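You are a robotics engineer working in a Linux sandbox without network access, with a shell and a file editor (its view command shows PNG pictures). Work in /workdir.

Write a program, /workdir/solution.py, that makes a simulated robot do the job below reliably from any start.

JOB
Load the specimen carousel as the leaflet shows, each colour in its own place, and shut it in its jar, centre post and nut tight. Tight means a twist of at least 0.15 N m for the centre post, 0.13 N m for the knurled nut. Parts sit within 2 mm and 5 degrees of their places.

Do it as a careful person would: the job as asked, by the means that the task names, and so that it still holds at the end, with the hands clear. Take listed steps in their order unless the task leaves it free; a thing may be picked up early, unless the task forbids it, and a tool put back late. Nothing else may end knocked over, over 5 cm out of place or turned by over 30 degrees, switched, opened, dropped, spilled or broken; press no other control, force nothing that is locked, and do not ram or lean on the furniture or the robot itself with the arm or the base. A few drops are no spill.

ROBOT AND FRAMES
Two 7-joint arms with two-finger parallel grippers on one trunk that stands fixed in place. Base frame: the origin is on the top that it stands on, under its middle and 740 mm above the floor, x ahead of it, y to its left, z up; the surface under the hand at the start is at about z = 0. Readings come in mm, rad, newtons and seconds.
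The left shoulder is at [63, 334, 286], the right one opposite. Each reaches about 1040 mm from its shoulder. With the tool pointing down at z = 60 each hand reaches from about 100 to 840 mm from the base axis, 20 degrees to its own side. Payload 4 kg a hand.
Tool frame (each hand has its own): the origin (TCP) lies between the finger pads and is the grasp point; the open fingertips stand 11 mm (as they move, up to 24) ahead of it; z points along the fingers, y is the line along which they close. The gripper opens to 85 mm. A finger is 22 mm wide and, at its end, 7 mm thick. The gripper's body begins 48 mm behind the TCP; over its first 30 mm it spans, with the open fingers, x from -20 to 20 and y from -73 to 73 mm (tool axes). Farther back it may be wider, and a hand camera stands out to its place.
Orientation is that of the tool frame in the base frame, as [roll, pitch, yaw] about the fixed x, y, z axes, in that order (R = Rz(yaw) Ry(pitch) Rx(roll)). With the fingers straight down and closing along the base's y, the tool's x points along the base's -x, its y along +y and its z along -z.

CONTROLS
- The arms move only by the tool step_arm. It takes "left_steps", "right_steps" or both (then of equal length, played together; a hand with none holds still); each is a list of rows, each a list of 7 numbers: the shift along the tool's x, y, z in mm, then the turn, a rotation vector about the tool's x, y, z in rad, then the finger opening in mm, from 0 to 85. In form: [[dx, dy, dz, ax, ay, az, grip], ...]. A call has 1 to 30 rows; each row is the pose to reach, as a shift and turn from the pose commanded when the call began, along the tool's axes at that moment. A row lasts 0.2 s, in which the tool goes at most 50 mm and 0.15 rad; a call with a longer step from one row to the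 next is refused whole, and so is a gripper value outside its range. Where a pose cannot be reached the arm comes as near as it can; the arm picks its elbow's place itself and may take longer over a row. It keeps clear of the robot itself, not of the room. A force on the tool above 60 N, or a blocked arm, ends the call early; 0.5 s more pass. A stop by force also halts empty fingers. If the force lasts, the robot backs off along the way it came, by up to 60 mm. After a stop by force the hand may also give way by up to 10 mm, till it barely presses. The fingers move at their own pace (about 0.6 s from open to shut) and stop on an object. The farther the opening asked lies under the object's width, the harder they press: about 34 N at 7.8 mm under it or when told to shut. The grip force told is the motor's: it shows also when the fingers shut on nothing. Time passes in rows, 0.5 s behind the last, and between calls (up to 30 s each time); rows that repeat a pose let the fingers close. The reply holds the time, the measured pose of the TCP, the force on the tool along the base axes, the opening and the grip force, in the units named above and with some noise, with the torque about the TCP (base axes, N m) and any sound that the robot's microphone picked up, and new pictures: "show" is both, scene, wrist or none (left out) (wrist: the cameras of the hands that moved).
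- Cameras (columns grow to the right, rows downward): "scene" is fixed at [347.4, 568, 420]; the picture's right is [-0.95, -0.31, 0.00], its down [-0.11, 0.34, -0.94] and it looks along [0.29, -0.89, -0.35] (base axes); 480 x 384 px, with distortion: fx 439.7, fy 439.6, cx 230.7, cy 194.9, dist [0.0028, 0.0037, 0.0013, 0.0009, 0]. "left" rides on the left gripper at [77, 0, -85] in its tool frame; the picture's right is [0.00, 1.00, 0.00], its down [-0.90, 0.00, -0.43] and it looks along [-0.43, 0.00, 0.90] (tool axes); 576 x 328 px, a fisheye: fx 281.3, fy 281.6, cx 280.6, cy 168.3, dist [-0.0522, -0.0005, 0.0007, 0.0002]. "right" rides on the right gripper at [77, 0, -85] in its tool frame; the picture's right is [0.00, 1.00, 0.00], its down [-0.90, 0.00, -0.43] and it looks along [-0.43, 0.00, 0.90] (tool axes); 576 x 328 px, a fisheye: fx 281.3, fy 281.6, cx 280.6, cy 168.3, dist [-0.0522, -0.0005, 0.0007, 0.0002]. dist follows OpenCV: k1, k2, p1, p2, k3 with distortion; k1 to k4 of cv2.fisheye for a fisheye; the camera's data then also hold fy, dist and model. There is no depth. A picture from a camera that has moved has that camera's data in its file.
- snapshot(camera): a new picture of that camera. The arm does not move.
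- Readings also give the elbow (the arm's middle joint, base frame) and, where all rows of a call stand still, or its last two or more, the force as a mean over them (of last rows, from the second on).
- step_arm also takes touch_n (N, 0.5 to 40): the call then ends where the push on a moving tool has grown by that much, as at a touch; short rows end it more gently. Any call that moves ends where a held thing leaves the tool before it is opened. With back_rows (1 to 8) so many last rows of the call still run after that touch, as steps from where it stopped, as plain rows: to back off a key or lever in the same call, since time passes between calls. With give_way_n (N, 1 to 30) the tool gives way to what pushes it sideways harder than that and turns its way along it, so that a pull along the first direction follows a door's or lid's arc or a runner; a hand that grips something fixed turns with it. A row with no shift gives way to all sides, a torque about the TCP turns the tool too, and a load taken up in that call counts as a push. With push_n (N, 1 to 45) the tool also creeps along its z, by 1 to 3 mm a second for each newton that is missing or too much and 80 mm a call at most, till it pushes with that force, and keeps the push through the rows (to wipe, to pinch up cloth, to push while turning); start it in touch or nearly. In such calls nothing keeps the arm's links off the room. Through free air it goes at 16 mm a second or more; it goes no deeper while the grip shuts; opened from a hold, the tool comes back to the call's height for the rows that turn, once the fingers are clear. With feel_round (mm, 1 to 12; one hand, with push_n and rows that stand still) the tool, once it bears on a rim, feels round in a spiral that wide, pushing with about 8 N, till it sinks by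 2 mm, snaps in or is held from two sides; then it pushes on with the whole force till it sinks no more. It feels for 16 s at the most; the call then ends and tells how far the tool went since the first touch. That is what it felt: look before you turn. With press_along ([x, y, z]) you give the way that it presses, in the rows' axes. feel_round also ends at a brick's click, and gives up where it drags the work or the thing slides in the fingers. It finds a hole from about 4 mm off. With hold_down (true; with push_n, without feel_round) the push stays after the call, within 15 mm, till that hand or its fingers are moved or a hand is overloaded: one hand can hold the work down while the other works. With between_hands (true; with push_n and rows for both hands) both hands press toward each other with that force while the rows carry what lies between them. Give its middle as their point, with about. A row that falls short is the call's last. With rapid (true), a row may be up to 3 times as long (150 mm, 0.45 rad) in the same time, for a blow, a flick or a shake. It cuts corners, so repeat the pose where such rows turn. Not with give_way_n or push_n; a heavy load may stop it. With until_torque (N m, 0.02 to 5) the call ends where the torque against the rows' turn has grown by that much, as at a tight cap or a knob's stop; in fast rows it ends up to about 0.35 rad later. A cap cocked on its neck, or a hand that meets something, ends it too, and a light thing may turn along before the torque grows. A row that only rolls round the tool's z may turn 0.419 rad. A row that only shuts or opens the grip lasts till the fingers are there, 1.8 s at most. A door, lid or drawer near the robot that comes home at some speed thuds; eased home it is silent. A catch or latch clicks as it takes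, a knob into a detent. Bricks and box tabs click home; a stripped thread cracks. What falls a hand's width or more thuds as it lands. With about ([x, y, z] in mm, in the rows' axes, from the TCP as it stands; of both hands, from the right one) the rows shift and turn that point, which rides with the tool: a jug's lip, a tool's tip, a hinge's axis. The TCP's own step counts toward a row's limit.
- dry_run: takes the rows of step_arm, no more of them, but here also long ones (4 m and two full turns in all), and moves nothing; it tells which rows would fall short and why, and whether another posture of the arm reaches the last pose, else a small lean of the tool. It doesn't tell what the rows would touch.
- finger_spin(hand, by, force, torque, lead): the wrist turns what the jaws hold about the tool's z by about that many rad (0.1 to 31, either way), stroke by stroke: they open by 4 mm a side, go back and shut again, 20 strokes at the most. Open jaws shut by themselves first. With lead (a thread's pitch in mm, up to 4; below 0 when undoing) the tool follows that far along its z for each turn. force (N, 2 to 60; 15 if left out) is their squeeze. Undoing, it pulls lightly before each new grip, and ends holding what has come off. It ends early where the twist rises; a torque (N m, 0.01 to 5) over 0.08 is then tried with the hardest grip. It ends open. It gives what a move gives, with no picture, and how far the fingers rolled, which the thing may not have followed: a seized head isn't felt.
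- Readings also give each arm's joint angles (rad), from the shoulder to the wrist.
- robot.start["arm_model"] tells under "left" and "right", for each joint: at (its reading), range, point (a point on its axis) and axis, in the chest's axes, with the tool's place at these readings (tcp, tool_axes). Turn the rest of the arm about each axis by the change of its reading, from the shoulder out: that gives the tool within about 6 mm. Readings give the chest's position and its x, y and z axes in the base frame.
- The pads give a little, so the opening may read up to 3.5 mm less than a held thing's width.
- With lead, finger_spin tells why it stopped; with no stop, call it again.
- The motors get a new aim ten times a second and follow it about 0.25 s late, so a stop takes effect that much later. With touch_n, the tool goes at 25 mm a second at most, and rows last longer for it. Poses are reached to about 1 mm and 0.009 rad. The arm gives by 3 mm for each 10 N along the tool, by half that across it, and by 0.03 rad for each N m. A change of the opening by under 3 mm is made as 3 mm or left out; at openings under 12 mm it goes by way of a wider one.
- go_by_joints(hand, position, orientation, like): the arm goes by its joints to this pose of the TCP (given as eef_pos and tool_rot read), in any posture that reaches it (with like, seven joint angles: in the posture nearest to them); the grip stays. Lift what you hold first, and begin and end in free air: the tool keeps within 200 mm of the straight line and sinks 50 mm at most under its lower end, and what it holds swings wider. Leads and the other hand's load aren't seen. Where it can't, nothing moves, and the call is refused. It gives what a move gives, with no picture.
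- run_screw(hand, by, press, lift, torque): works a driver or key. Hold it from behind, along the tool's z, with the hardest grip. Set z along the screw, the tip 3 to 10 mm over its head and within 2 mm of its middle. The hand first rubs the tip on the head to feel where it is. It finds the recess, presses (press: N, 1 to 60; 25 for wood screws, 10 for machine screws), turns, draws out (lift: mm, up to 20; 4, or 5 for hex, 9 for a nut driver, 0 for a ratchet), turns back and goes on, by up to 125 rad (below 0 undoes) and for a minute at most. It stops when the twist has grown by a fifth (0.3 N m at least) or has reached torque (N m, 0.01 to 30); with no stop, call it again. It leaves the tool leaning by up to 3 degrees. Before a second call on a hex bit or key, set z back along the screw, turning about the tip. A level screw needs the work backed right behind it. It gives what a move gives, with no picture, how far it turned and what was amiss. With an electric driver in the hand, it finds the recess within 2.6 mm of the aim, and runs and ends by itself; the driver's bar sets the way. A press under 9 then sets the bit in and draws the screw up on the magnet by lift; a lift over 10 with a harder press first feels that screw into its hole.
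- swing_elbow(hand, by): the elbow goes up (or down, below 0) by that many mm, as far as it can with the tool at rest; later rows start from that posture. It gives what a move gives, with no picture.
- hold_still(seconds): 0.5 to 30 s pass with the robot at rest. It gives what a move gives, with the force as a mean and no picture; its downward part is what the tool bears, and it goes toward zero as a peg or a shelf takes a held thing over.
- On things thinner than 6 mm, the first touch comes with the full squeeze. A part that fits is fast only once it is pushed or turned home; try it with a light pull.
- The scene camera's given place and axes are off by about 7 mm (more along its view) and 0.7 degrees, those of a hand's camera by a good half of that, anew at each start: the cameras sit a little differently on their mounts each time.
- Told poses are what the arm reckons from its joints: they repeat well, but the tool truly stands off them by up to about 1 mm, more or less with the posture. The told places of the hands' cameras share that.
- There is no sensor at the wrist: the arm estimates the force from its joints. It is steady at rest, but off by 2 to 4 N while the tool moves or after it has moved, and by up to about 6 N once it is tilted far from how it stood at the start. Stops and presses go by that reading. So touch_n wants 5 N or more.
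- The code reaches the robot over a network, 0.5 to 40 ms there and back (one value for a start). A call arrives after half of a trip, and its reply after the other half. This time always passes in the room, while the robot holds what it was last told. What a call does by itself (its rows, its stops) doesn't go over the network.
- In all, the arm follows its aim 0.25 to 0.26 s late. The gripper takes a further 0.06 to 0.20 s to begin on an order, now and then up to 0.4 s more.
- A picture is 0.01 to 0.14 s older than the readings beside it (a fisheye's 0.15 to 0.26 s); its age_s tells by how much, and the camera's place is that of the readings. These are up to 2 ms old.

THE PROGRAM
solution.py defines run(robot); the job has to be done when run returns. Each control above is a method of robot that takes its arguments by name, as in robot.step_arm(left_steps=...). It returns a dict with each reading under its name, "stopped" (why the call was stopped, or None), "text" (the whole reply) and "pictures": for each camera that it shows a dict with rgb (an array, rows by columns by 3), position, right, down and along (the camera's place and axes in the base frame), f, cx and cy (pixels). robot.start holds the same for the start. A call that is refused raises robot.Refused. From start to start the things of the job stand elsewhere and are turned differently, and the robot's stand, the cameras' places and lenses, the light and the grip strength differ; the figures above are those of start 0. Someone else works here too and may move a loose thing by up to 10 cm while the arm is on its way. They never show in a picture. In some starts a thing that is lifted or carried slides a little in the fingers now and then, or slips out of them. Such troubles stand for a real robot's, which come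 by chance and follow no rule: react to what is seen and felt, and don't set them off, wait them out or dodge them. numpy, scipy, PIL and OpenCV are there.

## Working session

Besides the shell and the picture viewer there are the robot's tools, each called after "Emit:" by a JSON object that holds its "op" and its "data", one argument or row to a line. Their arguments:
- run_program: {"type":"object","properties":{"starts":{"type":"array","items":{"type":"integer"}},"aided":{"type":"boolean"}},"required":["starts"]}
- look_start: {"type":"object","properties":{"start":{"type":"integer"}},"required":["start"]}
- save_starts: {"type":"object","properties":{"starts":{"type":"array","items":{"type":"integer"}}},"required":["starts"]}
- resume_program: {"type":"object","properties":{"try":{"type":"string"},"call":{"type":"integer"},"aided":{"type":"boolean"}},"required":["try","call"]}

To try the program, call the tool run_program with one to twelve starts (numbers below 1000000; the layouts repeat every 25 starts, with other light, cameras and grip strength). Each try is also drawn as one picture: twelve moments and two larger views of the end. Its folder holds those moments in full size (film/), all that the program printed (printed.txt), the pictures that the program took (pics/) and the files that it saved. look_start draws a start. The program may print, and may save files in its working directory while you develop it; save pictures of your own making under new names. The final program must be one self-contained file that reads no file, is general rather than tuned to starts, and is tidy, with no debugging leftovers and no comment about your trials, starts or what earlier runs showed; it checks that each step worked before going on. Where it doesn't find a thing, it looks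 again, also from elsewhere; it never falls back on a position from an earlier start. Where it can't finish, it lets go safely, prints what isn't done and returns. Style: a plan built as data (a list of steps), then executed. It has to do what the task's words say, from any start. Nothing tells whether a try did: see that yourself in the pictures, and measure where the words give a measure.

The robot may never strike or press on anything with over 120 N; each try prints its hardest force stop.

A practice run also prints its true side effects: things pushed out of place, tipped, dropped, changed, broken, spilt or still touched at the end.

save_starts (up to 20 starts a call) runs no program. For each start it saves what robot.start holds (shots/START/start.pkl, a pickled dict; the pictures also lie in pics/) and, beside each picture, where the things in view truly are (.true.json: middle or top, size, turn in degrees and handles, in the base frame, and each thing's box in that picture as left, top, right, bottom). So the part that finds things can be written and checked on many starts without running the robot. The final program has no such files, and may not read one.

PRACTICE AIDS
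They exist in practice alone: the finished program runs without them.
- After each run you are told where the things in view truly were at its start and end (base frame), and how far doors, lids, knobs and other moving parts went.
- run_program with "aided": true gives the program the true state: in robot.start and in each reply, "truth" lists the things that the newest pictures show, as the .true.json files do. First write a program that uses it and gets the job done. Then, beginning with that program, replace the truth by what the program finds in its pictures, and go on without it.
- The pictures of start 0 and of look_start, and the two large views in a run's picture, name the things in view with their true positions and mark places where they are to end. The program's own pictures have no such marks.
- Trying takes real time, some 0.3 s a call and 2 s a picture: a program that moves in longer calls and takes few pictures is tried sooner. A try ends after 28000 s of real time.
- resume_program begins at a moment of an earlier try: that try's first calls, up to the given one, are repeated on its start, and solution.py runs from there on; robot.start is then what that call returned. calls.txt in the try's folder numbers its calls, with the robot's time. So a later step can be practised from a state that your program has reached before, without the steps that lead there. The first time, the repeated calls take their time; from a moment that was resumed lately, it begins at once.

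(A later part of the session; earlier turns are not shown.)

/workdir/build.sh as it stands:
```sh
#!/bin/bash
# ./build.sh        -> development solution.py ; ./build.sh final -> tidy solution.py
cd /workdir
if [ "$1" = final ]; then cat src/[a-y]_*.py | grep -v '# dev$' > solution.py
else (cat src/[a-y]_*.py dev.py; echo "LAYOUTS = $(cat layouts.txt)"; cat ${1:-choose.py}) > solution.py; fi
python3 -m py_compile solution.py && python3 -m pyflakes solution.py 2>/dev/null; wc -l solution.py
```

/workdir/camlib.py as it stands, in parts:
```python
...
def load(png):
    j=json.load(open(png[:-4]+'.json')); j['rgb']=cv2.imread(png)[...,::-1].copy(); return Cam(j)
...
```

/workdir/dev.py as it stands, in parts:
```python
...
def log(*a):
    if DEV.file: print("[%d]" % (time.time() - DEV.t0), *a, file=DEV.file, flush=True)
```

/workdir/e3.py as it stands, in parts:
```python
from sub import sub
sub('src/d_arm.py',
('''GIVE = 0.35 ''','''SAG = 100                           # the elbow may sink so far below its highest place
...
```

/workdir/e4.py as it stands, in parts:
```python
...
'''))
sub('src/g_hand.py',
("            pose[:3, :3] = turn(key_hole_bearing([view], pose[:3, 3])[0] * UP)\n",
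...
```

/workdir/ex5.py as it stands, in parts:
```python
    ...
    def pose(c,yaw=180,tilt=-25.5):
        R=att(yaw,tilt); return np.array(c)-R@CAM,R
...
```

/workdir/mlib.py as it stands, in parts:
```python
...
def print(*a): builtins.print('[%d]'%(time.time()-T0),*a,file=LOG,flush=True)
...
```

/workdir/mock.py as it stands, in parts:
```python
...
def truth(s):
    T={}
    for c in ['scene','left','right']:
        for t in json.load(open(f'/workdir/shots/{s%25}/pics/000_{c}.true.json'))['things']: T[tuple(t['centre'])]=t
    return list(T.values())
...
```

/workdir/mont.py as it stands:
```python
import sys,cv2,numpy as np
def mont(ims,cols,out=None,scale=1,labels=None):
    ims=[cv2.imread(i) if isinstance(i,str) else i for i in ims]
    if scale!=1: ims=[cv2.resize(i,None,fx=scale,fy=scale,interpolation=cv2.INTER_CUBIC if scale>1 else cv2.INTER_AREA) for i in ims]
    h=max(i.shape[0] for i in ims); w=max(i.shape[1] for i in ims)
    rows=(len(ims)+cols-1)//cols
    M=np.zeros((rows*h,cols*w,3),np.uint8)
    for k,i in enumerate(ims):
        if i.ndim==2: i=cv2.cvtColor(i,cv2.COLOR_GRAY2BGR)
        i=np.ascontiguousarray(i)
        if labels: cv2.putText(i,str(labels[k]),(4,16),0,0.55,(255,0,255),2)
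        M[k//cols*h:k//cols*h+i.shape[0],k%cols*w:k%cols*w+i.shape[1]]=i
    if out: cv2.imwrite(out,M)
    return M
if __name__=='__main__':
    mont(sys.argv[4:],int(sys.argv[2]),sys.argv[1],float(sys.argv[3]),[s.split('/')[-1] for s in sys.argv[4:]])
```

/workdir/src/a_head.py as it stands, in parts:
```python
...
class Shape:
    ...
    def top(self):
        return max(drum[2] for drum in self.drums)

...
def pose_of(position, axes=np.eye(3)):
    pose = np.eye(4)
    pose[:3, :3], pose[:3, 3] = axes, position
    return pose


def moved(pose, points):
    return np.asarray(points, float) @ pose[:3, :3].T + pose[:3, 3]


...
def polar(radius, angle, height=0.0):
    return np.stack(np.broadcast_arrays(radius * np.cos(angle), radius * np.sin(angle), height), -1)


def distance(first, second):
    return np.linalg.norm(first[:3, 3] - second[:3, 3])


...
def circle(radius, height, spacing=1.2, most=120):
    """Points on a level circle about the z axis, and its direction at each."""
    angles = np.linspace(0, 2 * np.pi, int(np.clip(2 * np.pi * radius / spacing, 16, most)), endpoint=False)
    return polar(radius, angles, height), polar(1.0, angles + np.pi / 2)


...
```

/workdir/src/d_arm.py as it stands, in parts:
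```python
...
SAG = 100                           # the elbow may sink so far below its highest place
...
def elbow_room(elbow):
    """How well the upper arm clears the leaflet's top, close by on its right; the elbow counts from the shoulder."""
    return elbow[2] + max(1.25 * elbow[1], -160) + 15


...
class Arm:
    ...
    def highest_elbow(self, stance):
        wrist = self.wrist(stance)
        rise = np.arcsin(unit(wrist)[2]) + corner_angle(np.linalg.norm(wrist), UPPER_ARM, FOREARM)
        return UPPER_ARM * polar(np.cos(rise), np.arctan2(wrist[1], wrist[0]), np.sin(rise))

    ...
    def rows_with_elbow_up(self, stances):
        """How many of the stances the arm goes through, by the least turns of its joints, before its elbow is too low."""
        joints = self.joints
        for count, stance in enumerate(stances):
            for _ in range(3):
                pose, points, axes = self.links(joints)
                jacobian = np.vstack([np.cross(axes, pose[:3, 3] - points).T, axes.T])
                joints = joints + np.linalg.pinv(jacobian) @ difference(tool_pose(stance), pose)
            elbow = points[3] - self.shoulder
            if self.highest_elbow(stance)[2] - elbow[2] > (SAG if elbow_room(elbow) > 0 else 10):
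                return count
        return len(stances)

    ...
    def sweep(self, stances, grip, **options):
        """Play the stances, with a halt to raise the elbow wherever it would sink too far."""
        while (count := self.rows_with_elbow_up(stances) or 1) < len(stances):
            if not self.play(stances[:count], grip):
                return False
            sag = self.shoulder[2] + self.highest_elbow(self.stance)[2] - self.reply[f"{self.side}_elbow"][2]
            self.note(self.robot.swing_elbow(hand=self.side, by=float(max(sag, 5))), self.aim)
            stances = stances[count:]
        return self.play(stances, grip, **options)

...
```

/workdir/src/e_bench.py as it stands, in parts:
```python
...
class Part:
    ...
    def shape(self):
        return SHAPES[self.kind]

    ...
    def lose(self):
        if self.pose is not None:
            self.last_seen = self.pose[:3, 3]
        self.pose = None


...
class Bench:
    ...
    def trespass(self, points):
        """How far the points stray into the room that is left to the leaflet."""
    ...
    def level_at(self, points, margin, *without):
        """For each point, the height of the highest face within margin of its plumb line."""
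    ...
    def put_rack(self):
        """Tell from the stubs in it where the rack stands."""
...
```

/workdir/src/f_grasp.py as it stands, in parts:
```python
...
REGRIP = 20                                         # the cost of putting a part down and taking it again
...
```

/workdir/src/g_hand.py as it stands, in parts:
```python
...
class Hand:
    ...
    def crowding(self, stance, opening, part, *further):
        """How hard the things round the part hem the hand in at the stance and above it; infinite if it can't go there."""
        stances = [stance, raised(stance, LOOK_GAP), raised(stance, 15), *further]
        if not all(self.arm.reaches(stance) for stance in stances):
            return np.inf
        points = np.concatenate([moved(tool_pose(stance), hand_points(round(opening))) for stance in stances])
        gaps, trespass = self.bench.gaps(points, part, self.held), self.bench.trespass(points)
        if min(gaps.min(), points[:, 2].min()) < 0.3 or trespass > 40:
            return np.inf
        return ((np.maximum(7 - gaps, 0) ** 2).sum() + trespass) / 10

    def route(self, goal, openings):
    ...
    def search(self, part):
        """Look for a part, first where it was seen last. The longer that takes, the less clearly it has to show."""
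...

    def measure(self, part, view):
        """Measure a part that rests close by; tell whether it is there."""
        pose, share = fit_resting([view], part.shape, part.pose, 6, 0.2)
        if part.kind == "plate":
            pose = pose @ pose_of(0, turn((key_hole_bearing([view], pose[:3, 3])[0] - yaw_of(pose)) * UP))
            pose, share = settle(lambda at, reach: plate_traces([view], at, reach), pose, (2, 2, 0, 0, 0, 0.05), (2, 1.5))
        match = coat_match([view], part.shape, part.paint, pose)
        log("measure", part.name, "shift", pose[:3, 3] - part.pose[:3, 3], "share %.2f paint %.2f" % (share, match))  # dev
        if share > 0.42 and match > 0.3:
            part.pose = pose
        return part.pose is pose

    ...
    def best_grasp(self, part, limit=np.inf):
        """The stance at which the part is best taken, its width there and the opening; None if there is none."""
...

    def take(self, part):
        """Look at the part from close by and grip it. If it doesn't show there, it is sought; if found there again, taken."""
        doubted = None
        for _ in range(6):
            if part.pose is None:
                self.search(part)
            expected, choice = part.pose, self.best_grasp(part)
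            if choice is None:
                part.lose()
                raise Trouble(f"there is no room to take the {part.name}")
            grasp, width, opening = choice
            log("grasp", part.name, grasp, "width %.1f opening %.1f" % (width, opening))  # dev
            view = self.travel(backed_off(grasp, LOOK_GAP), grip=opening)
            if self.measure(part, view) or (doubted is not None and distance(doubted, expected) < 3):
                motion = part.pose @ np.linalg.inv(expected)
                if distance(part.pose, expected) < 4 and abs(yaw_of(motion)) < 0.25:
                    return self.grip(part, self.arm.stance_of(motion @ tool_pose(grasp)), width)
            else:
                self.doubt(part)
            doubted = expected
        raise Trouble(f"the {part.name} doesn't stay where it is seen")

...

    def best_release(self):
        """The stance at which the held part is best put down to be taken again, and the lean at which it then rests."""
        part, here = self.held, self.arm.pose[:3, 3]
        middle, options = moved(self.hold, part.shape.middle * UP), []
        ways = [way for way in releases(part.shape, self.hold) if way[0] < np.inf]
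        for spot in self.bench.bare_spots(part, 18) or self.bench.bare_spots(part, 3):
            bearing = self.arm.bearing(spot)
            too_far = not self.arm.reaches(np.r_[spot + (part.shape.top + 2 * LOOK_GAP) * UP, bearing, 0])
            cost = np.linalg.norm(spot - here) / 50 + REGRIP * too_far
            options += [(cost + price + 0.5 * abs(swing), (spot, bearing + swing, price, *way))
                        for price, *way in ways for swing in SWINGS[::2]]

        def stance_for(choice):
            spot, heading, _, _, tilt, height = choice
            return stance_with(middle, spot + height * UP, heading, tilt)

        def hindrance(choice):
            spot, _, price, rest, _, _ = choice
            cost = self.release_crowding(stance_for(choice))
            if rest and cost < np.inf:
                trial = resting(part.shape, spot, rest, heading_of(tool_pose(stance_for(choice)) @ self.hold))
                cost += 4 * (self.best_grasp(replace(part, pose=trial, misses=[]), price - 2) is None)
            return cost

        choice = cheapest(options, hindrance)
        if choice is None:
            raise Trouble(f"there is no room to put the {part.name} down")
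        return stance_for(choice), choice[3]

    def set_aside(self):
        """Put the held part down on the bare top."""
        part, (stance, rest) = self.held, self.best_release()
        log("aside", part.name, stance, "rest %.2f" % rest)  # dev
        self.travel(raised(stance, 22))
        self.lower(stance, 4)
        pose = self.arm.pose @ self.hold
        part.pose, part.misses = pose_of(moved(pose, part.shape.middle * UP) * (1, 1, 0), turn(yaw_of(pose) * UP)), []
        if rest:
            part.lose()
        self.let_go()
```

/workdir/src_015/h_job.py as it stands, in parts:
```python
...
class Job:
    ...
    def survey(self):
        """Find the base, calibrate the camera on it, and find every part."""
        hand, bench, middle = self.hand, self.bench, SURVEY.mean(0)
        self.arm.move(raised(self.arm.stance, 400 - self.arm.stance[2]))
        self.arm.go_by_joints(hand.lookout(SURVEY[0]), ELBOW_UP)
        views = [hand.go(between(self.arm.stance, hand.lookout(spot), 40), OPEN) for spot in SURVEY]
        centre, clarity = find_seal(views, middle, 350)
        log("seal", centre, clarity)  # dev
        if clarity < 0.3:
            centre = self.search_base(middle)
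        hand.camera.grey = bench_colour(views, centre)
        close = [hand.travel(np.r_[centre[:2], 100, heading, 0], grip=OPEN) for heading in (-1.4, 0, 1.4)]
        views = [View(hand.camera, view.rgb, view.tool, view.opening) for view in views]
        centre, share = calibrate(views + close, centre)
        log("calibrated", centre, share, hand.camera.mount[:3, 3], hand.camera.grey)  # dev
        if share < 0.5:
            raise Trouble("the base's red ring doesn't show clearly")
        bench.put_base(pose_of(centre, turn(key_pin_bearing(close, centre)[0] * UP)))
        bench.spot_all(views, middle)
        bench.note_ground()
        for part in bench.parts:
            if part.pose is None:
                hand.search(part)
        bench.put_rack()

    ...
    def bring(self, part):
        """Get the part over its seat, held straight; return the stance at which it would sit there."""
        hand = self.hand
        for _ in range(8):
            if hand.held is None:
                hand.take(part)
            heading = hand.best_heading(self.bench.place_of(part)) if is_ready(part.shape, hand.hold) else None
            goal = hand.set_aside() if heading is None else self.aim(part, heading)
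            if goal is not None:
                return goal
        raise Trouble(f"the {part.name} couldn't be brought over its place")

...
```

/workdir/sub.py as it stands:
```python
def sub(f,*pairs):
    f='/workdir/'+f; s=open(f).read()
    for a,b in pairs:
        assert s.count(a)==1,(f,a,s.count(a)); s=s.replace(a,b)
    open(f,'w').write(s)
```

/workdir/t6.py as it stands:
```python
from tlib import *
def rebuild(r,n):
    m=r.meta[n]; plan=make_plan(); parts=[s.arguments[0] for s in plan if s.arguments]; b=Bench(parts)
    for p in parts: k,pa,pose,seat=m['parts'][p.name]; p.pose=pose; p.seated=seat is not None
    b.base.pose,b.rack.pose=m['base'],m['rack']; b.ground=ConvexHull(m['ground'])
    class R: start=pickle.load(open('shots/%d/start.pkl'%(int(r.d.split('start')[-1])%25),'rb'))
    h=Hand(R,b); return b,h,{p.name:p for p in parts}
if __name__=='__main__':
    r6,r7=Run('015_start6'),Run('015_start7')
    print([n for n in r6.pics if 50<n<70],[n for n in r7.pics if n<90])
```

```bash
cd /workdir && python3 - <<'E'
import pickle,re,glob,numpy as np,ik
def el(q):
    p,_,_,P=ik.fk(q); e=P[3]-P[1]; w=P[5]-P[1]; n=np.linalg.norm(w); rise=np.arcsin(w[2]/n)+np.arccos(np.clip((n*n+421**2-314**2)/(2*n*421),-1,1))
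    hi=421*np.array([np.cos(rise)*w[0]/np.hypot(*w[:2]),np.cos(rise)*w[1]/np.hypot(*w[:2]),np.sin(rise)]); return e.round()[1:],hi.round()[1:]
k=0
for d in sorted(glob.glob('runs/01[245]_start*')):
    prev=None
    for l in open(d+'/log.txt'):
        m=re.search(r"#\d+ (\w+)\[\d+\] (\{.*?\}).*q=\[(.*?)\] ?(.*)",l)
        if m:
            q=np.array(m[3].split(),float)
            if m[1]=='swin':
                by=float(re.search(r"'by': (-?[\d.]+)",m[2])[1]); k+=1
                if d[5:8]!='015' or k%3==0: print(d[5:],'by %.0f'%by,el(prev)[0],'->',*el(q),m[4][:80])
            prev=q
E
cat posture.py | head -30; grep -n "q=\[.* -\?3\.0[3-9]\]" runs/015_start*/log.txt | cut -c1-220 | head -5
```

```text
014_start1 by 84 [352. 219.] -> [285. 301.] [264. 305.] 
014_start1 by 107 [-261.   98.] -> [-151.  200.] [-112.  205.] hardest press of base, trunk or arm so far: 54 N stops so far: 1
014_start1 by 92 [355. 212.] -> [279. 304.] [262. 306.] hardest press of base, trunk or arm so far: 54 N stops so far: 1
014_start1 by 104 [-258.   94.] -> [-156.  192.] [-116.  198.] hardest press of base, trunk or arm so far: 55 N stops so far: 2
014_start1 by 89 [353. 216.] -> [283. 301.] [264. 304.] hardest press of base, trunk or arm so far: 55 N stops so far: 2
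014_start1 by 103 [-259.   90.] -> [-165.  185.] [-118.  193.] hardest press of base, trunk or arm so far: 55 N stops so far: 3
014_start1 by 89 [353. 216.] -> [291. 298.] [264. 304.] hardest press of base, trunk or arm so far: 55 N stops so far: 3
014_start1 by 104 [-259.   90.] -> [-157.  189.] [-105.  198.] hardest press of base, trunk or arm so far: 55 N stops so far: 4
014_start1 by 88 [353. 216.] -> [291. 298.] [265. 304.] hardest press of base, trunk or arm so far: 55 N stops so far: 4
014_start1 by 104 [-259.   90.] -> [-161.  185.] [-106.  195.] hardest press of base, trunk or arm so far: 55 N stops so far: 5
014_start1 by 90 [353. 216.] -> [285. 301.] [263. 305.] hardest press of base, trunk or arm so far: 55 N stops so far: 5
014_start1 by 101 [-254.   82.] -> [-163.  177.] [-122.  184.] hardest press of base, trunk or arm so far: 58 N stops so far: 6
014_start1 by 90 [353. 216.] -> [285. 301.] [265. 305.] hardest press of base, trunk or arm so far: 58 N stops so far: 6
014_start1 by 73 [-233.   57.] -> [-187.  119.] [-144.  131.] hardest press of base, trunk or arm so far: 58 N stops so far: 7
014_start1 by 83 [350. 223.] -> [287. 301.] [263. 306.] hardest press of base, trunk or arm so far: 58 N stops so far: 7
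014_start1 by 76 [-231.   23.] -> [-184.   83.] [-134.   97.] the right upper arm leant on something, up to 56 N hardest press of base, trunk 
014_start2 by 89 [-245.   69.] -> [-176.  143.] [-139.  149.] hardest press of base, trunk or arm so far: 57 N stops so far: 1
014_start2 by 95 [360. 208.] -> [248. 298.] [205. 304.] hardest press of base, trunk or arm so far: 57 N stops so far: 1
014_start2 by 94 [-242.   65.] -> [-180.  143.] [-139.  151.] hardest press of base, trunk or arm so far: 62 N stops so far: 2
014_start2 by 91 [358. 212.] -> [245. 298.] [204. 304.] hardest press of base, trunk or arm so far: 62 N stops so far: 2
014_start2 by 89 [-240.   57.] -> [-185.  131.] [-150.  138.] hardest press of base, trunk or arm so far: 68 N stops so far: 3
014_start2 by 92 [358. 212.] -> [248. 298.] [207. 304.] hardest press of base, trunk or arm so far: 68 N stops so far: 3
014_start2 by 102 [-247.   53.] -> [-173.  139.] [-135.  145.] hardest press of base, trunk or arm so far: 68 N stops so far: 4
014_start2 by 99 [363. 204.] -> [253. 295.] [206. 302.] hardest press of base, trunk or arm so far: 68 N stops so far: 4
014_start2 by 94 [-234.   40.] -> [-172.  118.] [-147.  122.] hardest press of base, trunk or arm so far: 68 N stops so far: 5
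014_start2 by 100 [365. 201.] -> [256. 294.] [205. 304.] hardest press of base, trunk or arm so far: 68 N stops so far: 5
014_start2 by 108 [-239.   23.] -> [-181.  107.] [-145.  114.] right hand out of reach, approached as far as the arm can: row 1 the right upper
014_start2 by 91 [358. 212.] -> [245. 298.] [207. 303.] hardest press of base, trunk or arm so far: 68 N stops so far: 5
014_start2 by 95 [-242.   19.] -> [-152.  101.] [-142.  101.] the right upper arm leant on something, up to 22 N hardest press of base, trunk 
014_start2 by 93 [-126.   69.] -> [-24. 150.] [ 17. 155.] the right upper arm leant on something, up to 46 N hardest press of base, trunk 
014_start2 by 113 [139. 208.] -> [ -3. 312.] [-66. 320.] hardest press of base, trunk or arm so far: 68 N stops so far: 5
014_start2 by 86 [-262.  259.] -> [-107.  338.] [-60. 342.] hardest press of base, trunk or arm so far: 68 N stops so far: 5
014_start2 by 114 [269.  86.] -> [127. 197.] [ 91. 200.] hardest press of base, trunk or arm so far: 68 N stops so far: 5
014_start3 by 90 [-184.   77.] -> [-101.  154.] [-69. 158.] hardest press of base, trunk or arm so far: 45 N stops so far: 1
014_start3 by 91 [307.  82.] -> [215. 166.] [173. 173.] hardest press of base, trunk or arm so far: 45 N stops so far: 1
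014_start3 by 96 [-105.   85.] -> [ 11. 177.] [ 55. 182.] hardest press of base, trunk or arm so far: 45 N stops so far: 1
014_start4 by 127 [-29.  73.] -> [106. 196.] [143. 199.] 
014_start4 by 144 [277.  65.] -> [119. 204.] [ 82. 208.] 
014_start4 by 82 [-32. 282.] -> [ 71. 358.] [123. 364.] 
014_start4 by 85 [103.  78.] -> [ -0. 159.] [-33. 162.] 
014_start4 by 82 [-238.   65.] -> [-125.  137.] [-118.  137.] the right upper arm leant on something, up to 43 N hardest press of base, trunk 
014_start5 by 87 [-143.  106.] -> [-23. 187.] [-11. 188.] 
014_start5 by 88 [-273.  218.] -> [-135.  297.] [-91. 301.] 
014_start5 by 84 [268. 171.] -> [125. 250.] [ 86. 253.] 
014_start5 by 103 [-176.   73.] -> [-39. 169.] [-21. 169.] the right upper arm leant on something, up to 36 N hardest press of base, trunk 
014_start5 by 104 [314. 147.] -> [169. 247.] [124. 251.] hardest press of base, trunk or arm so far: 42 N
014_start6 by 142 [408.  65.] -> [361. 208.] [343. 215.] 
014_start6 by 99 [-9. 36.] -> [ 79. 130.] [117. 136.] 
014_start6 by 90 [225. 119.] -> [ 80. 208.] [ 51. 210.] 
014_start6 by 87 [-26. 169.] -> [ 74. 250.] [121. 256.] 
014_start6 by 117 [170.  61.] -> [ 34. 174.] [  1. 177.] 
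014_start7 by 113 [370. 193.] -> [228. 304.] [188. 308.] 
014_start7 by 94 [-43. 214.] -> [ 85. 306.] [123. 309.] 
014_start7 by 101 [218.  95.] -> [100. 189.] [ 57. 194.] 
014_start7 by 126 [-322.  102.] -> [-199.  215.] [-143.  223.] 
014_start7 by 86 [330. 250.] -> [252. 331.] [225. 336.] 
014_start7 by 71 [-299.  214.] -> [-177.  281.] [-162.  282.] 
014_start7 by 83 [325. 144.] -> [223. 218.] [169. 227.] 
014_start7 by 116 [-253.   86.] -> [-124.  196.] [-94. 198.] hardest press of base, trunk or arm so far: 59 N stops so far: 1
014_start7 by 95 [211. 123.] -> [ 65. 215.] [ 29. 218.] hardest press of base, trunk or arm so far: 59 N stops so far: 1
014_start7 by 83 [-35. 228.] -> [ 78. 300.] [127. 306.] hardest press of base, trunk or arm so far: 59 N stops so far: 1
014_start7 by 92 [214. 103.] -> [ 96. 189.] [ 60. 193.] hardest press of base, trunk or arm so far: 59 N stops so far: 1
014_start7 by 131 [-324.   94.] -> [-203.  211.] [-144.  221.] hardest press of base, trunk or arm so far: 59 N stops so far: 1
014_start7 by 92 [334. 244.] -> [251. 331.] [226. 336.] hardest press of base, trunk or arm so far: 59 N stops so far: 1
014_start7 by 116 [-253.   86.] -> [-124.  196.] [-90. 199.] hardest press of base, trunk or arm so far: 60 N stops so far: 2
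014_start7 by 95 [211. 123.] -> [ 65. 215.] [ 27. 218.] hardest press of base, trunk or arm so far: 60 N stops so far: 2
014_start7 by 82 [-35. 228.] -> [ 78. 303.] [125. 309.] hardest press of base, trunk or arm so far: 60 N stops so far: 2
014_start7 by 93 [218.  99.] -> [ 96. 189.] [ 58. 193.] hardest press of base, trunk or arm so far: 60 N stops so far: 2
014_start7 by 130 [-323.   98.] -> [-205.  215.] [-140.  226.] hardest press of base, trunk or arm so far: 60 N stops so far: 2
014_start7 by 92 [334. 244.] -> [251. 331.] [227. 336.] hardest press of base, trunk or arm so far: 60 N stops so far: 2
014_start7 by 71 [-299.  214.] -> [-174.  281.] [-161.  282.] hardest press of base, trunk or arm so far: 60 N stops so far: 2
014_start7 by 85 [327. 144.] -> [213. 222.] [171. 227.] hardest press of base, trunk or arm so far: 60 N stops so far: 2
014_start7 by 119 [-253.   82.] -> [-124.  196.] [-94. 198.] hardest press of base, trunk or arm so far: 60 N stops so far: 3
014_start7 by 102 [212. 115.] -> [ 72. 215.] [ 27. 220.] hardest press of base, trunk or arm so far: 60 N stops so far: 3
014_start7 by 84 [-35. 225.] -> [ 75. 300.] [126. 307.] hardest press of base, trunk or arm so far: 60 N stops so far: 3
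014_start7 by 89 [214. 103.] -> [111. 185.] [ 59. 193.] hardest press of base, trunk or arm so far: 60 N stops so far: 3
014_start7 by 124 [-319.  106.] -> [-199.  215.] [-143.  223.] hardest press of base, trunk or arm so far: 60 N stops so far: 3
014_start7 by 87 [333. 247.] -> [257. 328.] [228. 335.] hardest press of base, trunk or arm so far: 60 N stops so far: 3
014_start7 by 72 [-299.  214.] -> [-178.  278.] [-164.  279.] hardest press of base, trunk or arm so far: 60 N stops so far: 3
014_start7 by 82 [325. 144.] -> [220. 218.] [170. 226.] hardest press of base, trunk or arm so far: 60 N stops so far: 3
014_start7 by 115 [-248.   73.] -> [-127.  181.] [-92. 184.] hardest press of base, trunk or arm so far: 60 N stops so far: 4
014_start7 by 104 [215. 115.] -> [101. 207.] [ 26. 220.] hardest press of base, trunk or arm so far: 60 N stops so far: 4
014_start7 by 127 [-322.  102.] -> [-199.  215.] [-141.  224.] hardest press of base, trunk or arm so far: 60 N stops so far: 4
014_start7 by 94 [337. 240.] -> [250. 331.] [227. 335.] hardest press of base, trunk or arm so far: 60 N stops so far: 4
014_start7 by 71 [-299.  214.] -> [-186.  278.] [-162.  280.] hardest press of base, trunk or arm so far: 60 N stops so far: 4
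014_start7 by 75 [320. 152.] -> [210. 222.] [170. 227.] hardest press of base, trunk or arm so far: 60 N stops so far: 4
014_start7 by 115 [-248.   69.] -> [-116.  180.] [-95. 181.] hardest press of base, trunk or arm so far: 62 N stops so far: 5
014_start7 by 105 [215. 115.] -> [101. 203.] [ 27. 216.] hardest press of base, trunk or arm so far: 62 N stops so far: 5
014_start7 by 125 [-320.  102.] -> [-206.  211.] [-142.  223.] hardest press of base, trunk or arm so far: 62 N stops so far: 5
014_start7 by 92 [334. 244.] -> [252. 331.] [225. 336.] hardest press of base, trunk or arm so far: 62 N stops so far: 5
014_start7 by 71 [-299.  214.] -> [-177.  281.] [-162.  282.] hardest press of base, trunk or arm so far: 62 N stops so far: 5
014_start7 by 84 [327. 144.] -> [223. 218.] [171. 226.] hardest press of base, trunk or arm so far: 62 N stops so far: 5
014_start7 by 125 [-255.   65.] -> [-130.  184.] [-101.  187.] hardest press of base, trunk or arm so far: 62 N stops so far: 6
014_start7 by 95 [211. 123.] -> [ 65. 215.] [ 29. 218.] hardest press of base, trunk or arm so far: 62 N stops so far: 6
014_start7 by 84 [-35. 225.] -> [ 75. 300.] [126. 307.] hardest press of base, trunk or arm so far: 62 N stops so far: 6
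014_start7 by 90 [214. 103.] -> [100. 189.] [ 56. 194.] hardest press of base, trunk or arm so far: 62 N stops so far: 6
014_start7 by 126 [-322.  102.] -> [-199.  215.] [-141.  224.] hardest press of base, trunk or arm so far: 62 N stops so far: 6
014_start7 by 87 [333. 247.] -> [256. 328.] [228. 334.] hardest press of base, trunk or arm so far: 62 N stops so far: 6
014_start7 by 71 [-299.  214.] -> [-178.  278.] [-162.  279.] hardest press of base, trunk or arm so far: 62 N stops so far: 6
014_start7 by 86 [328. 140.] -> [210. 222.] [170. 227.] hardest press of base, trunk or arm so far: 62 N stops so far: 6
014_start7 by 129 [-250.   53.] -> [-147.  166.] [-96. 175.] hardest press of base, trunk or arm so far: 62 N stops so far: 7
014_start7 by 90 [206. 132.] -> [ 54. 216.] [ 26. 217.] hardest press of base, trunk or arm so far: 62 N stops so far: 7
014_start7 by 86 [-39. 225.] -> [ 86. 303.] [127. 307.] hardest press of base, trunk or arm so far: 62 N stops so far: 7
014_start7 by 99 [221.  95.] -> [100. 189.] [ 57. 194.] hardest press of base, trunk or arm so far: 62 N stops so far: 7
014_start7 by 131 [-324.   94.] -> [-206.  211.] [-143.  222.] hardest press of base, trunk or arm so far: 62 N stops so far: 7
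014_start7 by 91 [335. 244.] -> [251. 331.] [227. 336.] hardest press of base, trunk or arm so far: 62 N stops so far: 7
014_start7 by 71 [-299.  214.] -> [-174.  281.] [-161.  282.] hardest press of base, trunk or arm so far: 62 N stops so far: 7
014_start7 by 83 [327. 144.] -> [220. 218.] [170. 226.] hardest press of base, trunk or arm so far: 62 N stops so far: 7
014_start7 by 108 [-246.   57.] -> [-134.  158.] [-99. 162.] hardest press of base, trunk or arm so far: 62 N stops so far: 8
014_start8 by 97 [-213.   73.] -> [-73. 164.] [-65. 164.] the right upper arm leant on something, up to 10 N
014_start8 by 81 [397.  53.] -> [349. 130.] [321. 139.] 
015_start1 by 16 [-94. 117.] -> [-77. 128.] [-34. 139.] 
015_start1 by 98 [371. 193.] -> [296. 286.] [271. 291.] 
015_start1 by 54 [-215.  146.] -> [-142.  196.] [-106.  201.] 
015_start1 by 81 [332. 115.] -> [248. 189.] [194. 199.] 
015_start11 by 84 [-151.  235.] -> [-58. 295.] [ 56. 318.] right hand out of reach, approached as far as the arm can: row 1
015_start11 by 93 [-282.  276.] -> [-153.  354.] [-64. 367.] 
015_start11 by 82 [341. 201.] -> [225. 276.] [172. 283.] 
015_start2 by 98 [342. 240.] -> [214. 333.] [168. 340.] 
015_start2 by 98 [304. 250.] -> [147. 341.] [101. 346.] 
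015_start2 by 103 [-124.  196.] -> [ -4. 283.] [ 75. 295.] 
015_start5 by 40 [-161.  133.] -> [-88. 168.] [-78. 169.] 
015_start7 by 18 [-125.  143.] -> [-117.  146.] [-97. 149.] 
015_start7 by 12 [-127.  126.] -> [-127.  126.] [-103.  129.] 
015_start7 by 60 [-161.  291.] -> [-74. 334.] [ 20. 349.] 
015_start7 by 101 [-215.  232.] -> [-79. 318.] [  5. 330.] 
015_start8 by 77 [340. 219.] -> [228. 289.] [182. 294.] 
015_start8 by 75 [376. 168.] -> [340. 240.] [325. 244.] 
015_start8 by 52 [-75. 311.] -> [ 22. 355.] [ 80. 361.] 
VARIANT = 0; MOVES = 400
def wander(job):
    h, arm, b = job.hand, job.arm, job.bench; rng = np.random.default_rng(DEV.seed)
    n = 0
    while n < MOVES:
        spot = np.array([rng.uniform(330, 950), rng.uniform(-680, 150), 0])
        if b.trespass(spot) > 0: continue
        if rng.random() < .3:
            log("LOOK", spot); h.look_at(spot, rng.choice([175, 210, 250])); n += 1
        else:
            for k in range(30):
                st = np.r_[spot + 25 * UP, arm.bearing(spot) + rng.choice(SWINGS), rng.choice([0, rng.choice(TILTS), .82])]
                if all(arm.reaches(x) for x in (st, raised(st, 45), backed_off(st, 45))): break
            else: continue
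            top = raised(st, 45); top = raised(top, max(0, h.clear_height(top, [30]) - top[2]))
            if b.trespass(h.points_at(st, [30])) > 20: continue
            log("GOAL", top, "swing %.2f bend %.2f" % (top[3] - arm.bearing(top), arm.bend(top))); h.travel(top, grip=30); n += 1
        e = arm.reply["right_elbow"] - arm.shoulder
        log("POST sag %.0f room %.0f q5 %.2f err %.1f" % (arm.highest_elbow(arm.stance)[2] - e[2], elbow_room(e), arm.joints[5], distance(arm.aim, arm.pose)))
def choose(s, job, plan):
    global ATTEMPTS; ATTEMPTS = 2
    s.seed = int(abs(s.start["right_eef_pos"][0]) * 10)
    return plan[:2] + [Step("wander", wander)]
runs/015_start11/log.txt:365:[2224]   #180 step[4] {'show': 'wrist'} t=566.5 p=[457.1, -367.5, 45.7] rot=[-3.136, -1.044, -1.174] F=[0.0, -0.2, 1.0] Tz=0.24 w=17.9/21 q=[ 0.76  1.    0.2   2.13  1.27  0.89 -3.06] 
runs/015_start11/log.txt:366:[2232]   #181 step[10] {'touch_n': 9} t=569.2 p=[457.5, -367.3, 21.8] rot=[-3.134, -1.051, -1.178] F=[-1.0, 0.1, 2.6] Tz=0.31 w=17.9/22 q=[ 0.88  1.09  0.35  2.11  1.21  0.75 -3.06] stopped i
runs/015_start11/log.txt:368:[2236]   #182 step[1] {} t=570.3 p=[457.4, -367.3, 21.8] rot=[3.136, -1.047, -1.168] F=[-0.3, 0.2, 1.4] Tz=0.24 w=26.9/0 q=[ 0.87  1.09  0.35  2.11  1.21  0.75 -3.05] 
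runs/015_start8/log.txt:517:[2829]   #248 step[10] {'touch_n': 9} t=780.2 p=[412.7, -124.1, 22.8] rot=[3.138, -1.056, -0.546] F=[-1.1, 3.7, 1.8] Tz=0.10 w=17.6/25 q=[ 1.45  1.09  0.3   2.08  1.23  0.8  -3.05] stopped in 
runs/015_start8/log.txt:519:[2831]   #249 step[1] {} t=781.1 p=[412.4, -123.8, 22.4] rot=[-3.138, -1.047, -0.55] F=[-1.7, 3.3, 1.5] Tz=0.26 w=26.9/0 q=[ 1.45  1.08  0.3   2.09  1.23  0.79 -3.05] 
```

```bash
cd /workdir && python3 - <<'E'
from sub import sub
sub('src/g_hand.py',("""        return ((np.maximum(7 - gaps, 0) ** 2).sum() + trespass) / 10
""","""        low_elbow = max(50 - elbow_room(self.arm.highest_elbow(stance)), 0)
        return ((np.maximum(7 - gaps, 0) ** 2).sum() + trespass + low_elbow) / 10
"""))
sub('src/d_arm.py',("by=float(max(sag, 5))","by=float(sag + 20)"))
E
./build.sh all.py && export OMP_NUM_THREADS=1 && (for s in 5 2 8; do timeout 170 python3 -u mock.py $s none 2>&1 | cut -c1-130 | tail -5; done > /tmp/m1.txt & timeout 550 python3 -u mock.py 3 parts 2>&1 | cut -c1-200 | tail -12 > /tmp/m2.txt; wait); cat /tmp/m1.txt /tmp/m2.txt
```

```text
1822 solution.py
The carousel is loaded and shut in its jar.
swings 0 room 11 calls 193 time 741
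plate 0.0; centre post 0.0; black mount 0.0; red mount 0.0; green mount 0.1; black mount's collar 0.1; red mount's collar 0.1; gre
real 41
The carousel is loaded and shut in its jar.
swings 0 room 33 calls 186 time 731
plate 0.0; centre post 0.1; black mount 0.0; red mount 0.0; green mount 0.1; black mount's collar 0.1; red mount's collar 0.1; gre
real 43
The carousel is loaded and shut in its jar.
swings 0 room 21 calls 194 time 746
plate 0.1; centre post 0.1; black mount 0.2; red mount 0.2; green mount 0.1; black mount's collar 0.2; red mount's collar 0.1; gre
real 48
MOCK release mount red lean 90 -> 90 fall 0.0 [ 705. -276.   12.]
MOCK posture call 117 room -5 [-0.46  1.28 -0.66  0.77  0.57  0.78  0.21] [ 855. -481.   37.] off 0
MOCK posture call 117 room -10 [-0.45  1.29 -0.66  0.76  0.57  0.78  0.22] [ 857. -481.   32.] off 0
MOCK posture call 117 room -15 [-0.45  1.3  -0.66  0.74  0.57  0.78  0.22] [ 859. -481.   28.] off 0
MOCK posture call 118 room -15 [-0.45  1.3  -0.66  0.74  0.57  0.78  0.22] [ 859. -481.   28.] off 0
MOCK drop collar copper 180 [ 695. -306.    0.]
put the black mount's collar in its place: the black mount's collar slipped out of the fingers
MOCK release collar copper lean 90 -> 90 fall 0.0 [ 695. -306.   15.]
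The carousel is loaded and shut in its jar.
swings 7 room -15 calls 196 time 519
plate 0.0; centre post 0.1; black mount 0.0; red mount 0.1; green mount 0.0; black mount's collar 0.1; red mount's collar 0.1; green mount's collar 0.0; yellow stub 242.7; black stub 227.3; orange stu
real 83
```

```bash
cd /workdir && python3 - <<'E'
from sub import sub
sub('src/d_arm.py',("(SAG if elbow_room(elbow) > 0 else 10)","(SAG if elbow_room(elbow) > 50 else 12)"))
E
./build.sh all.py && export OMP_NUM_THREADS=1 && f(){ for s in "$@"; do timeout 170 python3 -u mock.py $s none 2>&1 | grep -v "^plate\|^real\|loaded" | cut -c1-130 | tail -2; done; }; (f 0 1 3 4 6 7 9 10 11 12 > /tmp/m1.txt & f 13 14 15 16 17 18 19 20 21 22 > /tmp/m2.txt; wait); cat /tmp/m1.txt /tmp/m2.txt
```

```text
1822 solution.py
swings 1 room 15 calls 195 time 745
MOCK posture call 51 room -5 [-0.31  1.29 -0.31  0.63  0.39  0.78 -0.14] [ 878. -514.   28.] off 0
swings 0 room -5 calls 193 time 746
swings 1 room 39 calls 188 time 731
swings 1 room 22 calls 188 time 737
swings 1 room 56 calls 188 time 739
swings 1 room 24 calls 195 time 748
swings 0 room 18 calls 193 time 738
swings 1 room 40 calls 195 time 738
swings 0 room 23 calls 193 time 740
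swings 0 room 23 calls 193 time 741
swings 0 room 33 calls 180 time 723
swings 0 room 31 calls 187 time 730
swings 1 room 27 calls 189 time 740
swings 1 room 44 calls 202 time 750
swings 1 room 30 calls 188 time 736
put the green mount in its place: there is no room to take the green mount
put the green mount in its place: there is no room to take the green mount
swings 1 room 42 calls 197 time 751
swings 0 room 19 calls 194 time 743
swings 1 room 39 calls 196 time 746
swings 1 room 41 calls 181 time 719
```

```bash
cd /workdir && export OMP_NUM_THREADS=1; timeout 300 python3 -u mock.py 19 none 2>&1 | cut -c1-200 | tail -6; grep -n "green mount\|close" /tmp/mock/none/log.txt | cut -c1-140 | head -20; python3 - <<'E'
from tlib import *
print([(t['name'][:8],np.round(t['centre'][:2])) for t in truth(19) if 'stub' not in t['name']])
E
```

```text
The carousel is loaded and shut in its jar.
swings 1 room 42 calls 197 time 751
plate 0.1; centre post 0.0; black mount 0.1; red mount 0.0; green mount 0.1; black mount's collar 0.1; red mount's collar 0.0; green mount's collar 0.1; yellow stub 1.0; black stub 1.3; orange stub 1.
real 35
19:[8] spot green mount's collar 0.96 [ 871. -337.    0.]
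21:[11] spot green mount 0.97 [ 869. -483.    0.]
122:[17] === STEP put the green mount in its place
123:[18] grasp green mount [ 865.65 -482.86   27.99   -0.01    0.42] width 25.0 opening 37.0
127:[18] measure green mount shift [ 0.04 -0.2   0.  ] share 1.00 paint 1.00
130:[18] aside green mount [ 748.77 -409.6    28.     -0.11    0.42] rest 0.00
133:[18] lower green mount [ 0.03 -0.   -0.  ] comp [-0.02  0.  ]
136:[18] grasp green mount [ 752.07 -409.95   32.6    -0.11    0.  ] width 25.0 opening 37.0
138:[18] measure green mount shift [0.06 0.03 0.  ] share 0.93 paint 1.00
142:[18] hold green mount [ 0.04  0.   32.6 ] shift [-0.1   0.02  0.  ] 0.80 free [-0.2   0.02  0.18] [-0.    0.08 -0.  ] 0.79
146:[18] lower green mount [ 0.   -0.06  0.05] comp [-0.   -0.02]
149:[18] left green mount [ 0.03 -0.05  0.  ] share 0.75
202:[20] === STEP put the green mount's collar in its place
203:[20] grasp green mount's collar [ 868.78 -337.03   27.45   -0.      0.31] width 30.0 opening 42.0
205:[20] measure green mount's collar shift [0.02 0.04 0.  ] share 0.95 paint 1.00
208:[20] aside green mount's collar [ 749.78 -349.92   27.5    -0.02    0.31] rest 0.00
211:[21] lower green mount's collar [-0.08 -0.08 -0.  ] comp [-0.02 -0.02]
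214:[21] grasp green mount's collar [ 751.95 -350.05   25.22   -0.02    0.  ] width 30.0 opening 42.0
216:[21] measure green mount's collar shift [-0.05 -0.04  0.  ] share 0.99 paint 1.00
220:[21] hold green mount's collar [ 0.   0.  25.2] shift [0.05 0.01 0.  ] 0.98 free [0.02 0.01 0.09] [-0.    0.16  0.  ] 0.98
[('jar base', array([ 572., -380.])), ('carousel', array([ 379., -192.])), ('small mo', array([ 810., -400.])), ('groundin', array([ 904., -529.])), ('small mo', array([ 708., -288.])), ('groundin', array([ 871., -337.])), ('small mo', array([ 869., -483.])), ('groundin', array([ 785., -302.]))]
```

```bash
cd /workdir && export OMP_NUM_THREADS=1; timeout 60 python3 -u mock.py 18 none 2>&1 | cut -c1-200 | tail -3; grep -n "green mount\|close" /tmp/mock/none/log.txt | cut -c1-140 | head -8; grep "spot" /tmp/mock/none/log.txt | grep -v stub | cut -c1-80
```

```text
put the green mount in its place: there is no room to take the green mount
put the green mount in its place: there is no room to take the green mount
put the green mount in its place: there is no room to take the green mount
19:[8] spot green mount's collar 0.96 [ 794. -302.    0.]
21:[11] spot green mount 0.98 [ 862. -551.    0.]
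124:[17] === STEP put the green mount in its place
125:[17] TROUBLE there is no room to take the green mount
126:[17] === STEP put the green mount in its place
130:[21] seems green mount 0.98 [ 862.01 -551.      0.  ] 1.00
133:[22] close 0.98 [ 862. -551.    0.] 1.00
134:[23] TROUBLE there is no room to take the green mount
[4] spot plate 0.78 [ 349. -160.    0.]
[6] spot lid 0.98 [ 734. -567.    0.]
[8] spot black mount's collar 0.99 [ 904. -425.    0.]
[8] spot red mount's collar 0.99 [ 860. -365.    0.]
[8] spot green mount's collar 0.96 [ 794. -302.    0.]
[9] spot centre post 0.96 [ 730. -280.    0.]
[11] spot green mount 0.98 [ 862. -551.    0.]
[11] spot red mount 0.95 [ 742. -338.    0.]
[11] spot black mount 0.92 [ 839. -417.    0.]
[12] spot knurled nut 0.95 [ 650. -200.    0.]
```

```bash
cd /workdir && cat > t13.py <<'E'
from t6 import *
import os
seen={}
for d in sorted(glob.glob('runs/01[3-5]_start*'),reverse=True):
    L=int(d.split('start')[1])%25
    if L not in seen and os.path.exists(d+'/meta.pkl'):
        M=pickle.load(open(d+'/meta.pkl','rb')); n=next((k for k,m in sorted(M.items()) if m['rack'] is not None),None)
        if n: seen[L]=(d,n,M)
class RR:
    def __init__(s,d,M): s.d,s.meta=d,M
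def layout(L): d,n,M=seen[L]; return rebuild(RR(d,M),n)
if __name__=='__main__':
    rng=np.random.default_rng(int(sys.argv[1])); bad=tot=0
    for L in sorted(seen)[int(sys.argv[1])::2]:
        b,h,P=layout(L); lid=P['lid']; small=[p for p in b.parts if p.kind in('mount','collar','post','nut')]
        gap=min(distance(lid.pose,p.pose)-90-p.shape.radius for p in small); none=[p.name for p in small if h.best_grasp(p) is None]; n=0
        for k in range(16):
            mv=lid if k%4==0 else rng.choice(small); old=mv.pose
            for _ in range(99):
                mv.pose=pose_of(old[:3,3]+polar(rng.uniform(30,100),rng.uniform(0,7)))
                if b.level_at(mv.pose[None,:3,3],mv.shape.radius+10,mv)[0]==0 and not b.trespass(moved(mv.pose,circle(mv.shape.radius,0)[0])): break
            near=[p for p in small if distance(p.pose,mv.pose)<mv.shape.radius+90]; x=[(mv.kind,p.kind,p.pose[:2,3].round()) for p in near if h.best_grasp(p) is None]; n+=bool(x); mv.pose=old
            if x: print('   ',x[0])
        bad+=n; tot+=16; print(L,'lid',lid.pose[:2,3].round(),'gap %.0f'%gap,none,n,flush=True)
    print(bad,tot)
E
export OMP_NUM_THREADS=1; (timeout 560 python3 -u t13.py 0 > /tmp/m1.txt 2>&1 & timeout 560 python3 -u t13.py 1 > /tmp/m2.txt 2>&1; wait); cat /tmp/m1.txt /tmp/m2.txt | sed 's/array//' | cut -c1-110
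```

```text
0 lid [ 747. -569.] gap 107 [] 0
2 lid [ 723. -530.] gap 41 [] 0
    ('lid', 'collar', ([ 935., -490.]))
    ('collar', 'collar', ([1023., -484.]))
    ('lid', 'collar', ([ 935., -490.]))
4 lid [ 755. -550.] gap 51 [] 3
6 lid [ 730. -576.] gap 29 [] 0
    ('mount', 'mount', ([ 856., -453.]))
8 lid [ 766. -538.] gap 21 [] 1
10 lid [ 741. -578.] gap 41 [] 0
13 lid [ 736. -548.] gap 36 [] 0
    ('lid', 'collar', ([ 922., -481.]))
15 lid [ 766. -537.] gap 51 [] 1
17 lid [ 734. -550.] gap 115 [] 0
    ('mount', 'mount', ([ 809., -439.]))
    ('lid', 'mount', ([ 868., -484.]))
19 lid [ 730. -525.] gap 42 [] 2
    ('lid', 'collar', ([ 912., -481.]))
21 lid [ 761. -555.] gap 63 [] 1
    ('lid', 'mount', ([ 886., -497.]))
    ('mount', 'mount', ([ 886., -497.]))
23 lid [ 713. -545.] gap 77 [] 2
10 192
1 lid [ 702. -530.] gap 33 [] 0
    ('mount', 'mount', ([ 806., -443.]))
3 lid [ 742. -539.] gap 23 [] 1
    ('mount', 'mount', ([ 970., -539.]))
    ('collar', 'collar', ([1002., -477.]))
5 lid [ 848. -556.] gap 29 [] 2
    ('lid', 'mount', ([ 859., -449.]))
7 lid [ 722. -525.] gap 54 [] 1
    ('lid', 'collar', ([ 924., -428.]))
    ('lid', 'collar', ([ 924., -428.]))
9 lid [ 757. -534.] gap 68 [] 2
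    ('lid', 'mount', ([ 857., -478.]))
11 lid [ 724. -518.] gap 32 [] 1
    ('lid', 'mount', ([ 902., -430.]))
14 lid [ 746. -565.] gap 59 [] 1
    ('mount', 'mount', ([ 865., -514.]))
16 lid [ 741. -553.] gap 52 [] 1
18 lid [ 710. -477.] gap 39 [] 0
    ('collar', 'collar', ([1024., -437.]))
20 lid [ 743. -542.] gap 76 [] 1
22 lid [ 768. -550.] gap 29 [] 0
    ('collar', 'collar', ([ 992., -564.]))
24 lid [ 723. -519.] gap 36 [] 1
11 192
```

```bash
cd /workdir && python3 - <<'E'
from sub import sub
sub('src/g_hand.py',("""    def measure(self, part, view):""","""    def find_lost(self):
        for part in self.bench.parts:
            if part.pose is None:
                self.search(part)

    def measure(self, part, view):"""),
("""    def take(self, part):""","""    def make_room(self, part):
        \"\"\"Move the loose part that keeps the fingers from this one; tell whether there was one.\"\"\"
        loose = [other for other in self.bench.parts if other is not part and other.kind != "stub" and not other.seated]
        for other in sorted(loose, key=lambda other: distance(other.pose, part.pose) - other.shape.radius)[:2]:
            pose, other.pose = other.pose, None
            freed = self.best_grasp(part)
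            other.pose = pose
            if freed and self.best_grasp(other):
                self.take(other)
                self.set_aside(shunned=part.pose[:3, 3])
                return True
        return False

    def take(self, part):"""),
("""            if part.pose is None:
                self.search(part)
            expected, choice = part.pose, self.best_grasp(part)
            if choice is None:
                part.lose()
""","""            self.find_lost()
            expected, choice = part.pose, self.best_grasp(part)
            if choice is None and self.make_room(part):
                continue
            if choice is None:
                part.lose()
"""),
("""    def best_release(self):""","""    def best_release(self, shunned):"""),
("""            cost = np.linalg.norm(spot - here) / 50 + REGRIP * too_far
""","""            nearness = max(part.shape.radius + 110 - np.linalg.norm(spot - shunned), 0)
            cost = np.linalg.norm(spot - here) / 50 + REGRIP * too_far + nearness / 2
"""),
("""    def set_aside(self):
        \"\"\"Put the held part down on the bare top.\"\"\"
        part, (stance, rest) = self.held, self.best_release()""","""    def set_aside(self, shunned=np.inf):
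        \"\"\"Put the held part down on the bare top, well away from the shunned spot if there is one.\"\"\"
        part, (stance, rest) = self.held, self.best_release(shunned)"""))
sub('src/h_job.py',("""        for part in bench.parts:
            if part.pose is None:
                hand.search(part)
        bench.put_rack()""","""        hand.find_lost()
        bench.put_rack()"""),
("""            if hand.held is None:
                hand.take(part)
""","""            if hand.held not in (None, part):
                hand.set_aside()
            if hand.held is None:
                hand.take(part)
"""))
E
./build.sh all.py && export OMP_NUM_THREADS=1 && (timeout 400 python3 -u mock.py 18 none 2>&1 | cut -c1-200 | tail -6 > /tmp/m1.txt & timeout 400 python3 -u mock.py 4 moves 2>&1 | cut -c1-200 | tail -8 > /tmp/m2.txt; wait); cat /tmp/m1.txt /tmp/m2.txt; grep "lid" /tmp/mock/none/log.txt | cut -c1-120
```

```text
1842 solution.py
The carousel is loaded and shut in its jar.
swings 1 room 31 calls 202 time 759
plate 0.0; centre post 0.0; black mount 0.0; red mount 0.0; green mount 0.1; black mount's collar 0.0; red mount's collar 0.0; green mount's collar 0.0; yellow stub 1.3; black stub 1.4; orange stub 1.
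real 34
MOCK shove rack (40, 60)
put the yellow stub in its place: the yellow stub didn't go in
put the yellow stub in its place: the yellow stub didn't go in
MOCK release stub yellow lean 45 -> 47 fall 0.0 [ 579. -198.    8.]
The carousel is loaded and shut in its jar.
swings 1 room 78 calls 138 time 286
plate 0.0; centre post 131.5; black mount 160.4; red mount 153.9; green mount 317.0; black mount's collar 188.5; red mount's collar 137.4; green mount's collar 190.5; yellow stub 1.3; black stub 1.2; 
real 51
[6] spot lid 0.98 [ 734. -567.    0.]
[18] grasp lid [ 732.92 -566.71   78.9    -0.52    0.1 ] width 28.0 opening 40.0
[18] measure lid shift [ 0.07 -0.    0.  ] share 0.97 paint 1.00
[18] aside lid [ 677.34 -475.88   79.     -0.24    0.1 ] rest 0.00
[18] lower lid [-0.04  0.08  0.  ] comp [-0.04  0.02]
[32] === STEP put the lid in its place
[32] grasp lid [ 678.01 -475.97   77.88   -0.24    0.  ] width 28.0 opening 40.0
[32] measure lid shift [-0.   -0.09  0.  ] share 0.95 paint 1.00
[33] hold lid [-0.  -0.  77.9] shift [ 0.03 -0.02 -0.  ] 0.98 free [ 0.05 -0.02  0.08] [ 0.    0.04 -0.  ] 0.98
[33] lower lid [ 0.04 -0.03  0.  ] comp [ 0.   -0.02]
[33] left lid [ 0.02 -0.08  0.  ] share 0.94
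```

```bash
cd /workdir && grep -v "#\|spot \|seems" /tmp/mock/moves/log.txt | sed 's/  */ /g' | cut -c1-140 | sed -n 5,42p
```

```text
[15] rack (489.31683349609375, -42.488365173339844) (48.707130432128906, 192.10841369628906) 54.76307678222656
[15] === STEP put the plate in its place
[15] grasp plate [ 315.84 -127.04 36.28 0.16 0. ] width 22.0 opening 34.0
[15] measure plate shift [0.13 0.1 0. ] share 1.00 paint 1.00
[15] grasp plate [ 315.98 -126.93 36.28 0.86 0. ] width 22.0 opening 34.0
[15] measure plate shift [ 0.06 -0.11 0. ] share 1.00 paint 1.00
[16] hold plate [-0.01 -0. 36.3 ] shift [ 0.05 -0.01 0. ] 0.89 free [ 0.05 -0.02 -0.03] [-0. -0.02 -0. ] 0.89
[16] yaw in hand 0.0
[16] carousel [ 539.04 -368.01 0.02] 45.8 shift [ 0.03 -0. 0.02] share 1.00
[16] hole None
[16] lower plate [-0.01 0.03 -0.02] comp [-0. 0.03]
[16] left plate [0.42 1.53 0. ] share 0.11
[16] carousel [ 608.97 -318.33 0.68] 73.2 shift [-0.07 -0.3 0.68] share 0.85
[16] TROUBLE the plate doesn't show in its place
[16] === STEP put the plate in its place
[30] close 0.62 [ 609. -318. 21.] 1.00
[30] === STEP put the yellow stub in its place
[30] grasp yellow stub [396.91 -7.03 37.96 0.78 0. ] width 18.0 opening 30.0
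[31] measure yellow stub shift [0.02 0.04 0. ] share 0.89 paint 1.00
[31] hold yellow stub [ 0.02 0. 26. ] shift [-0.04 -0.03 -0. ] 1.00 free [-0.38 -0.01 0.39] [-0. -0.55 0. ] 1.00
[31] carousel [ 609.12 -317.94 0.02] 73.1 shift [ 0.15 0.39 -0.67] share 0.79
[31] hole None
[31] lower yellow stub [-0.05 0. 7.98] comp [-0.02 0. ]
[31] felt [-0.05 0. 11.48]
[31] TROUBLE the yellow stub didn't go in
[31] === STEP put the yellow stub in its place
[32] hold yellow stub [-0.02 -0.03 26. ] shift [0. 0.01 0. ] 1.00 free [-0.4 0.02 0.5 ] [ 0. -0.48 -0. ] 1.00
[32] carousel [ 609.17 -317.89 0.11] 73.0 shift [0.05 0.05 0.09] share 0.79
[32] hole None
[32] lower yellow stub [-0.01 0. 7.89] comp [0. 0.]
[32] felt [-0.01 0. 11.39]
[32] TROUBLE the yellow stub didn't go in
[32] === STEP put the yellow stub in its place
[32] hold yellow stub [-0.02 -0.01 26. ] shift [ 0. -0. -0.] 1.00 free [-0.42 0.01 0.53] [ 0. -0.45 0. ] 1.00
[32] carousel [ 609.15 -317.87 0.09] 72.9 shift [-0.03 0.02 -0.02] share 0.80
[32] hole None
[32] lower yellow stub [-0.01 -0.06 7.91] comp [0. 0.]
[32] felt [-0.01 -0.06 11.41]
```

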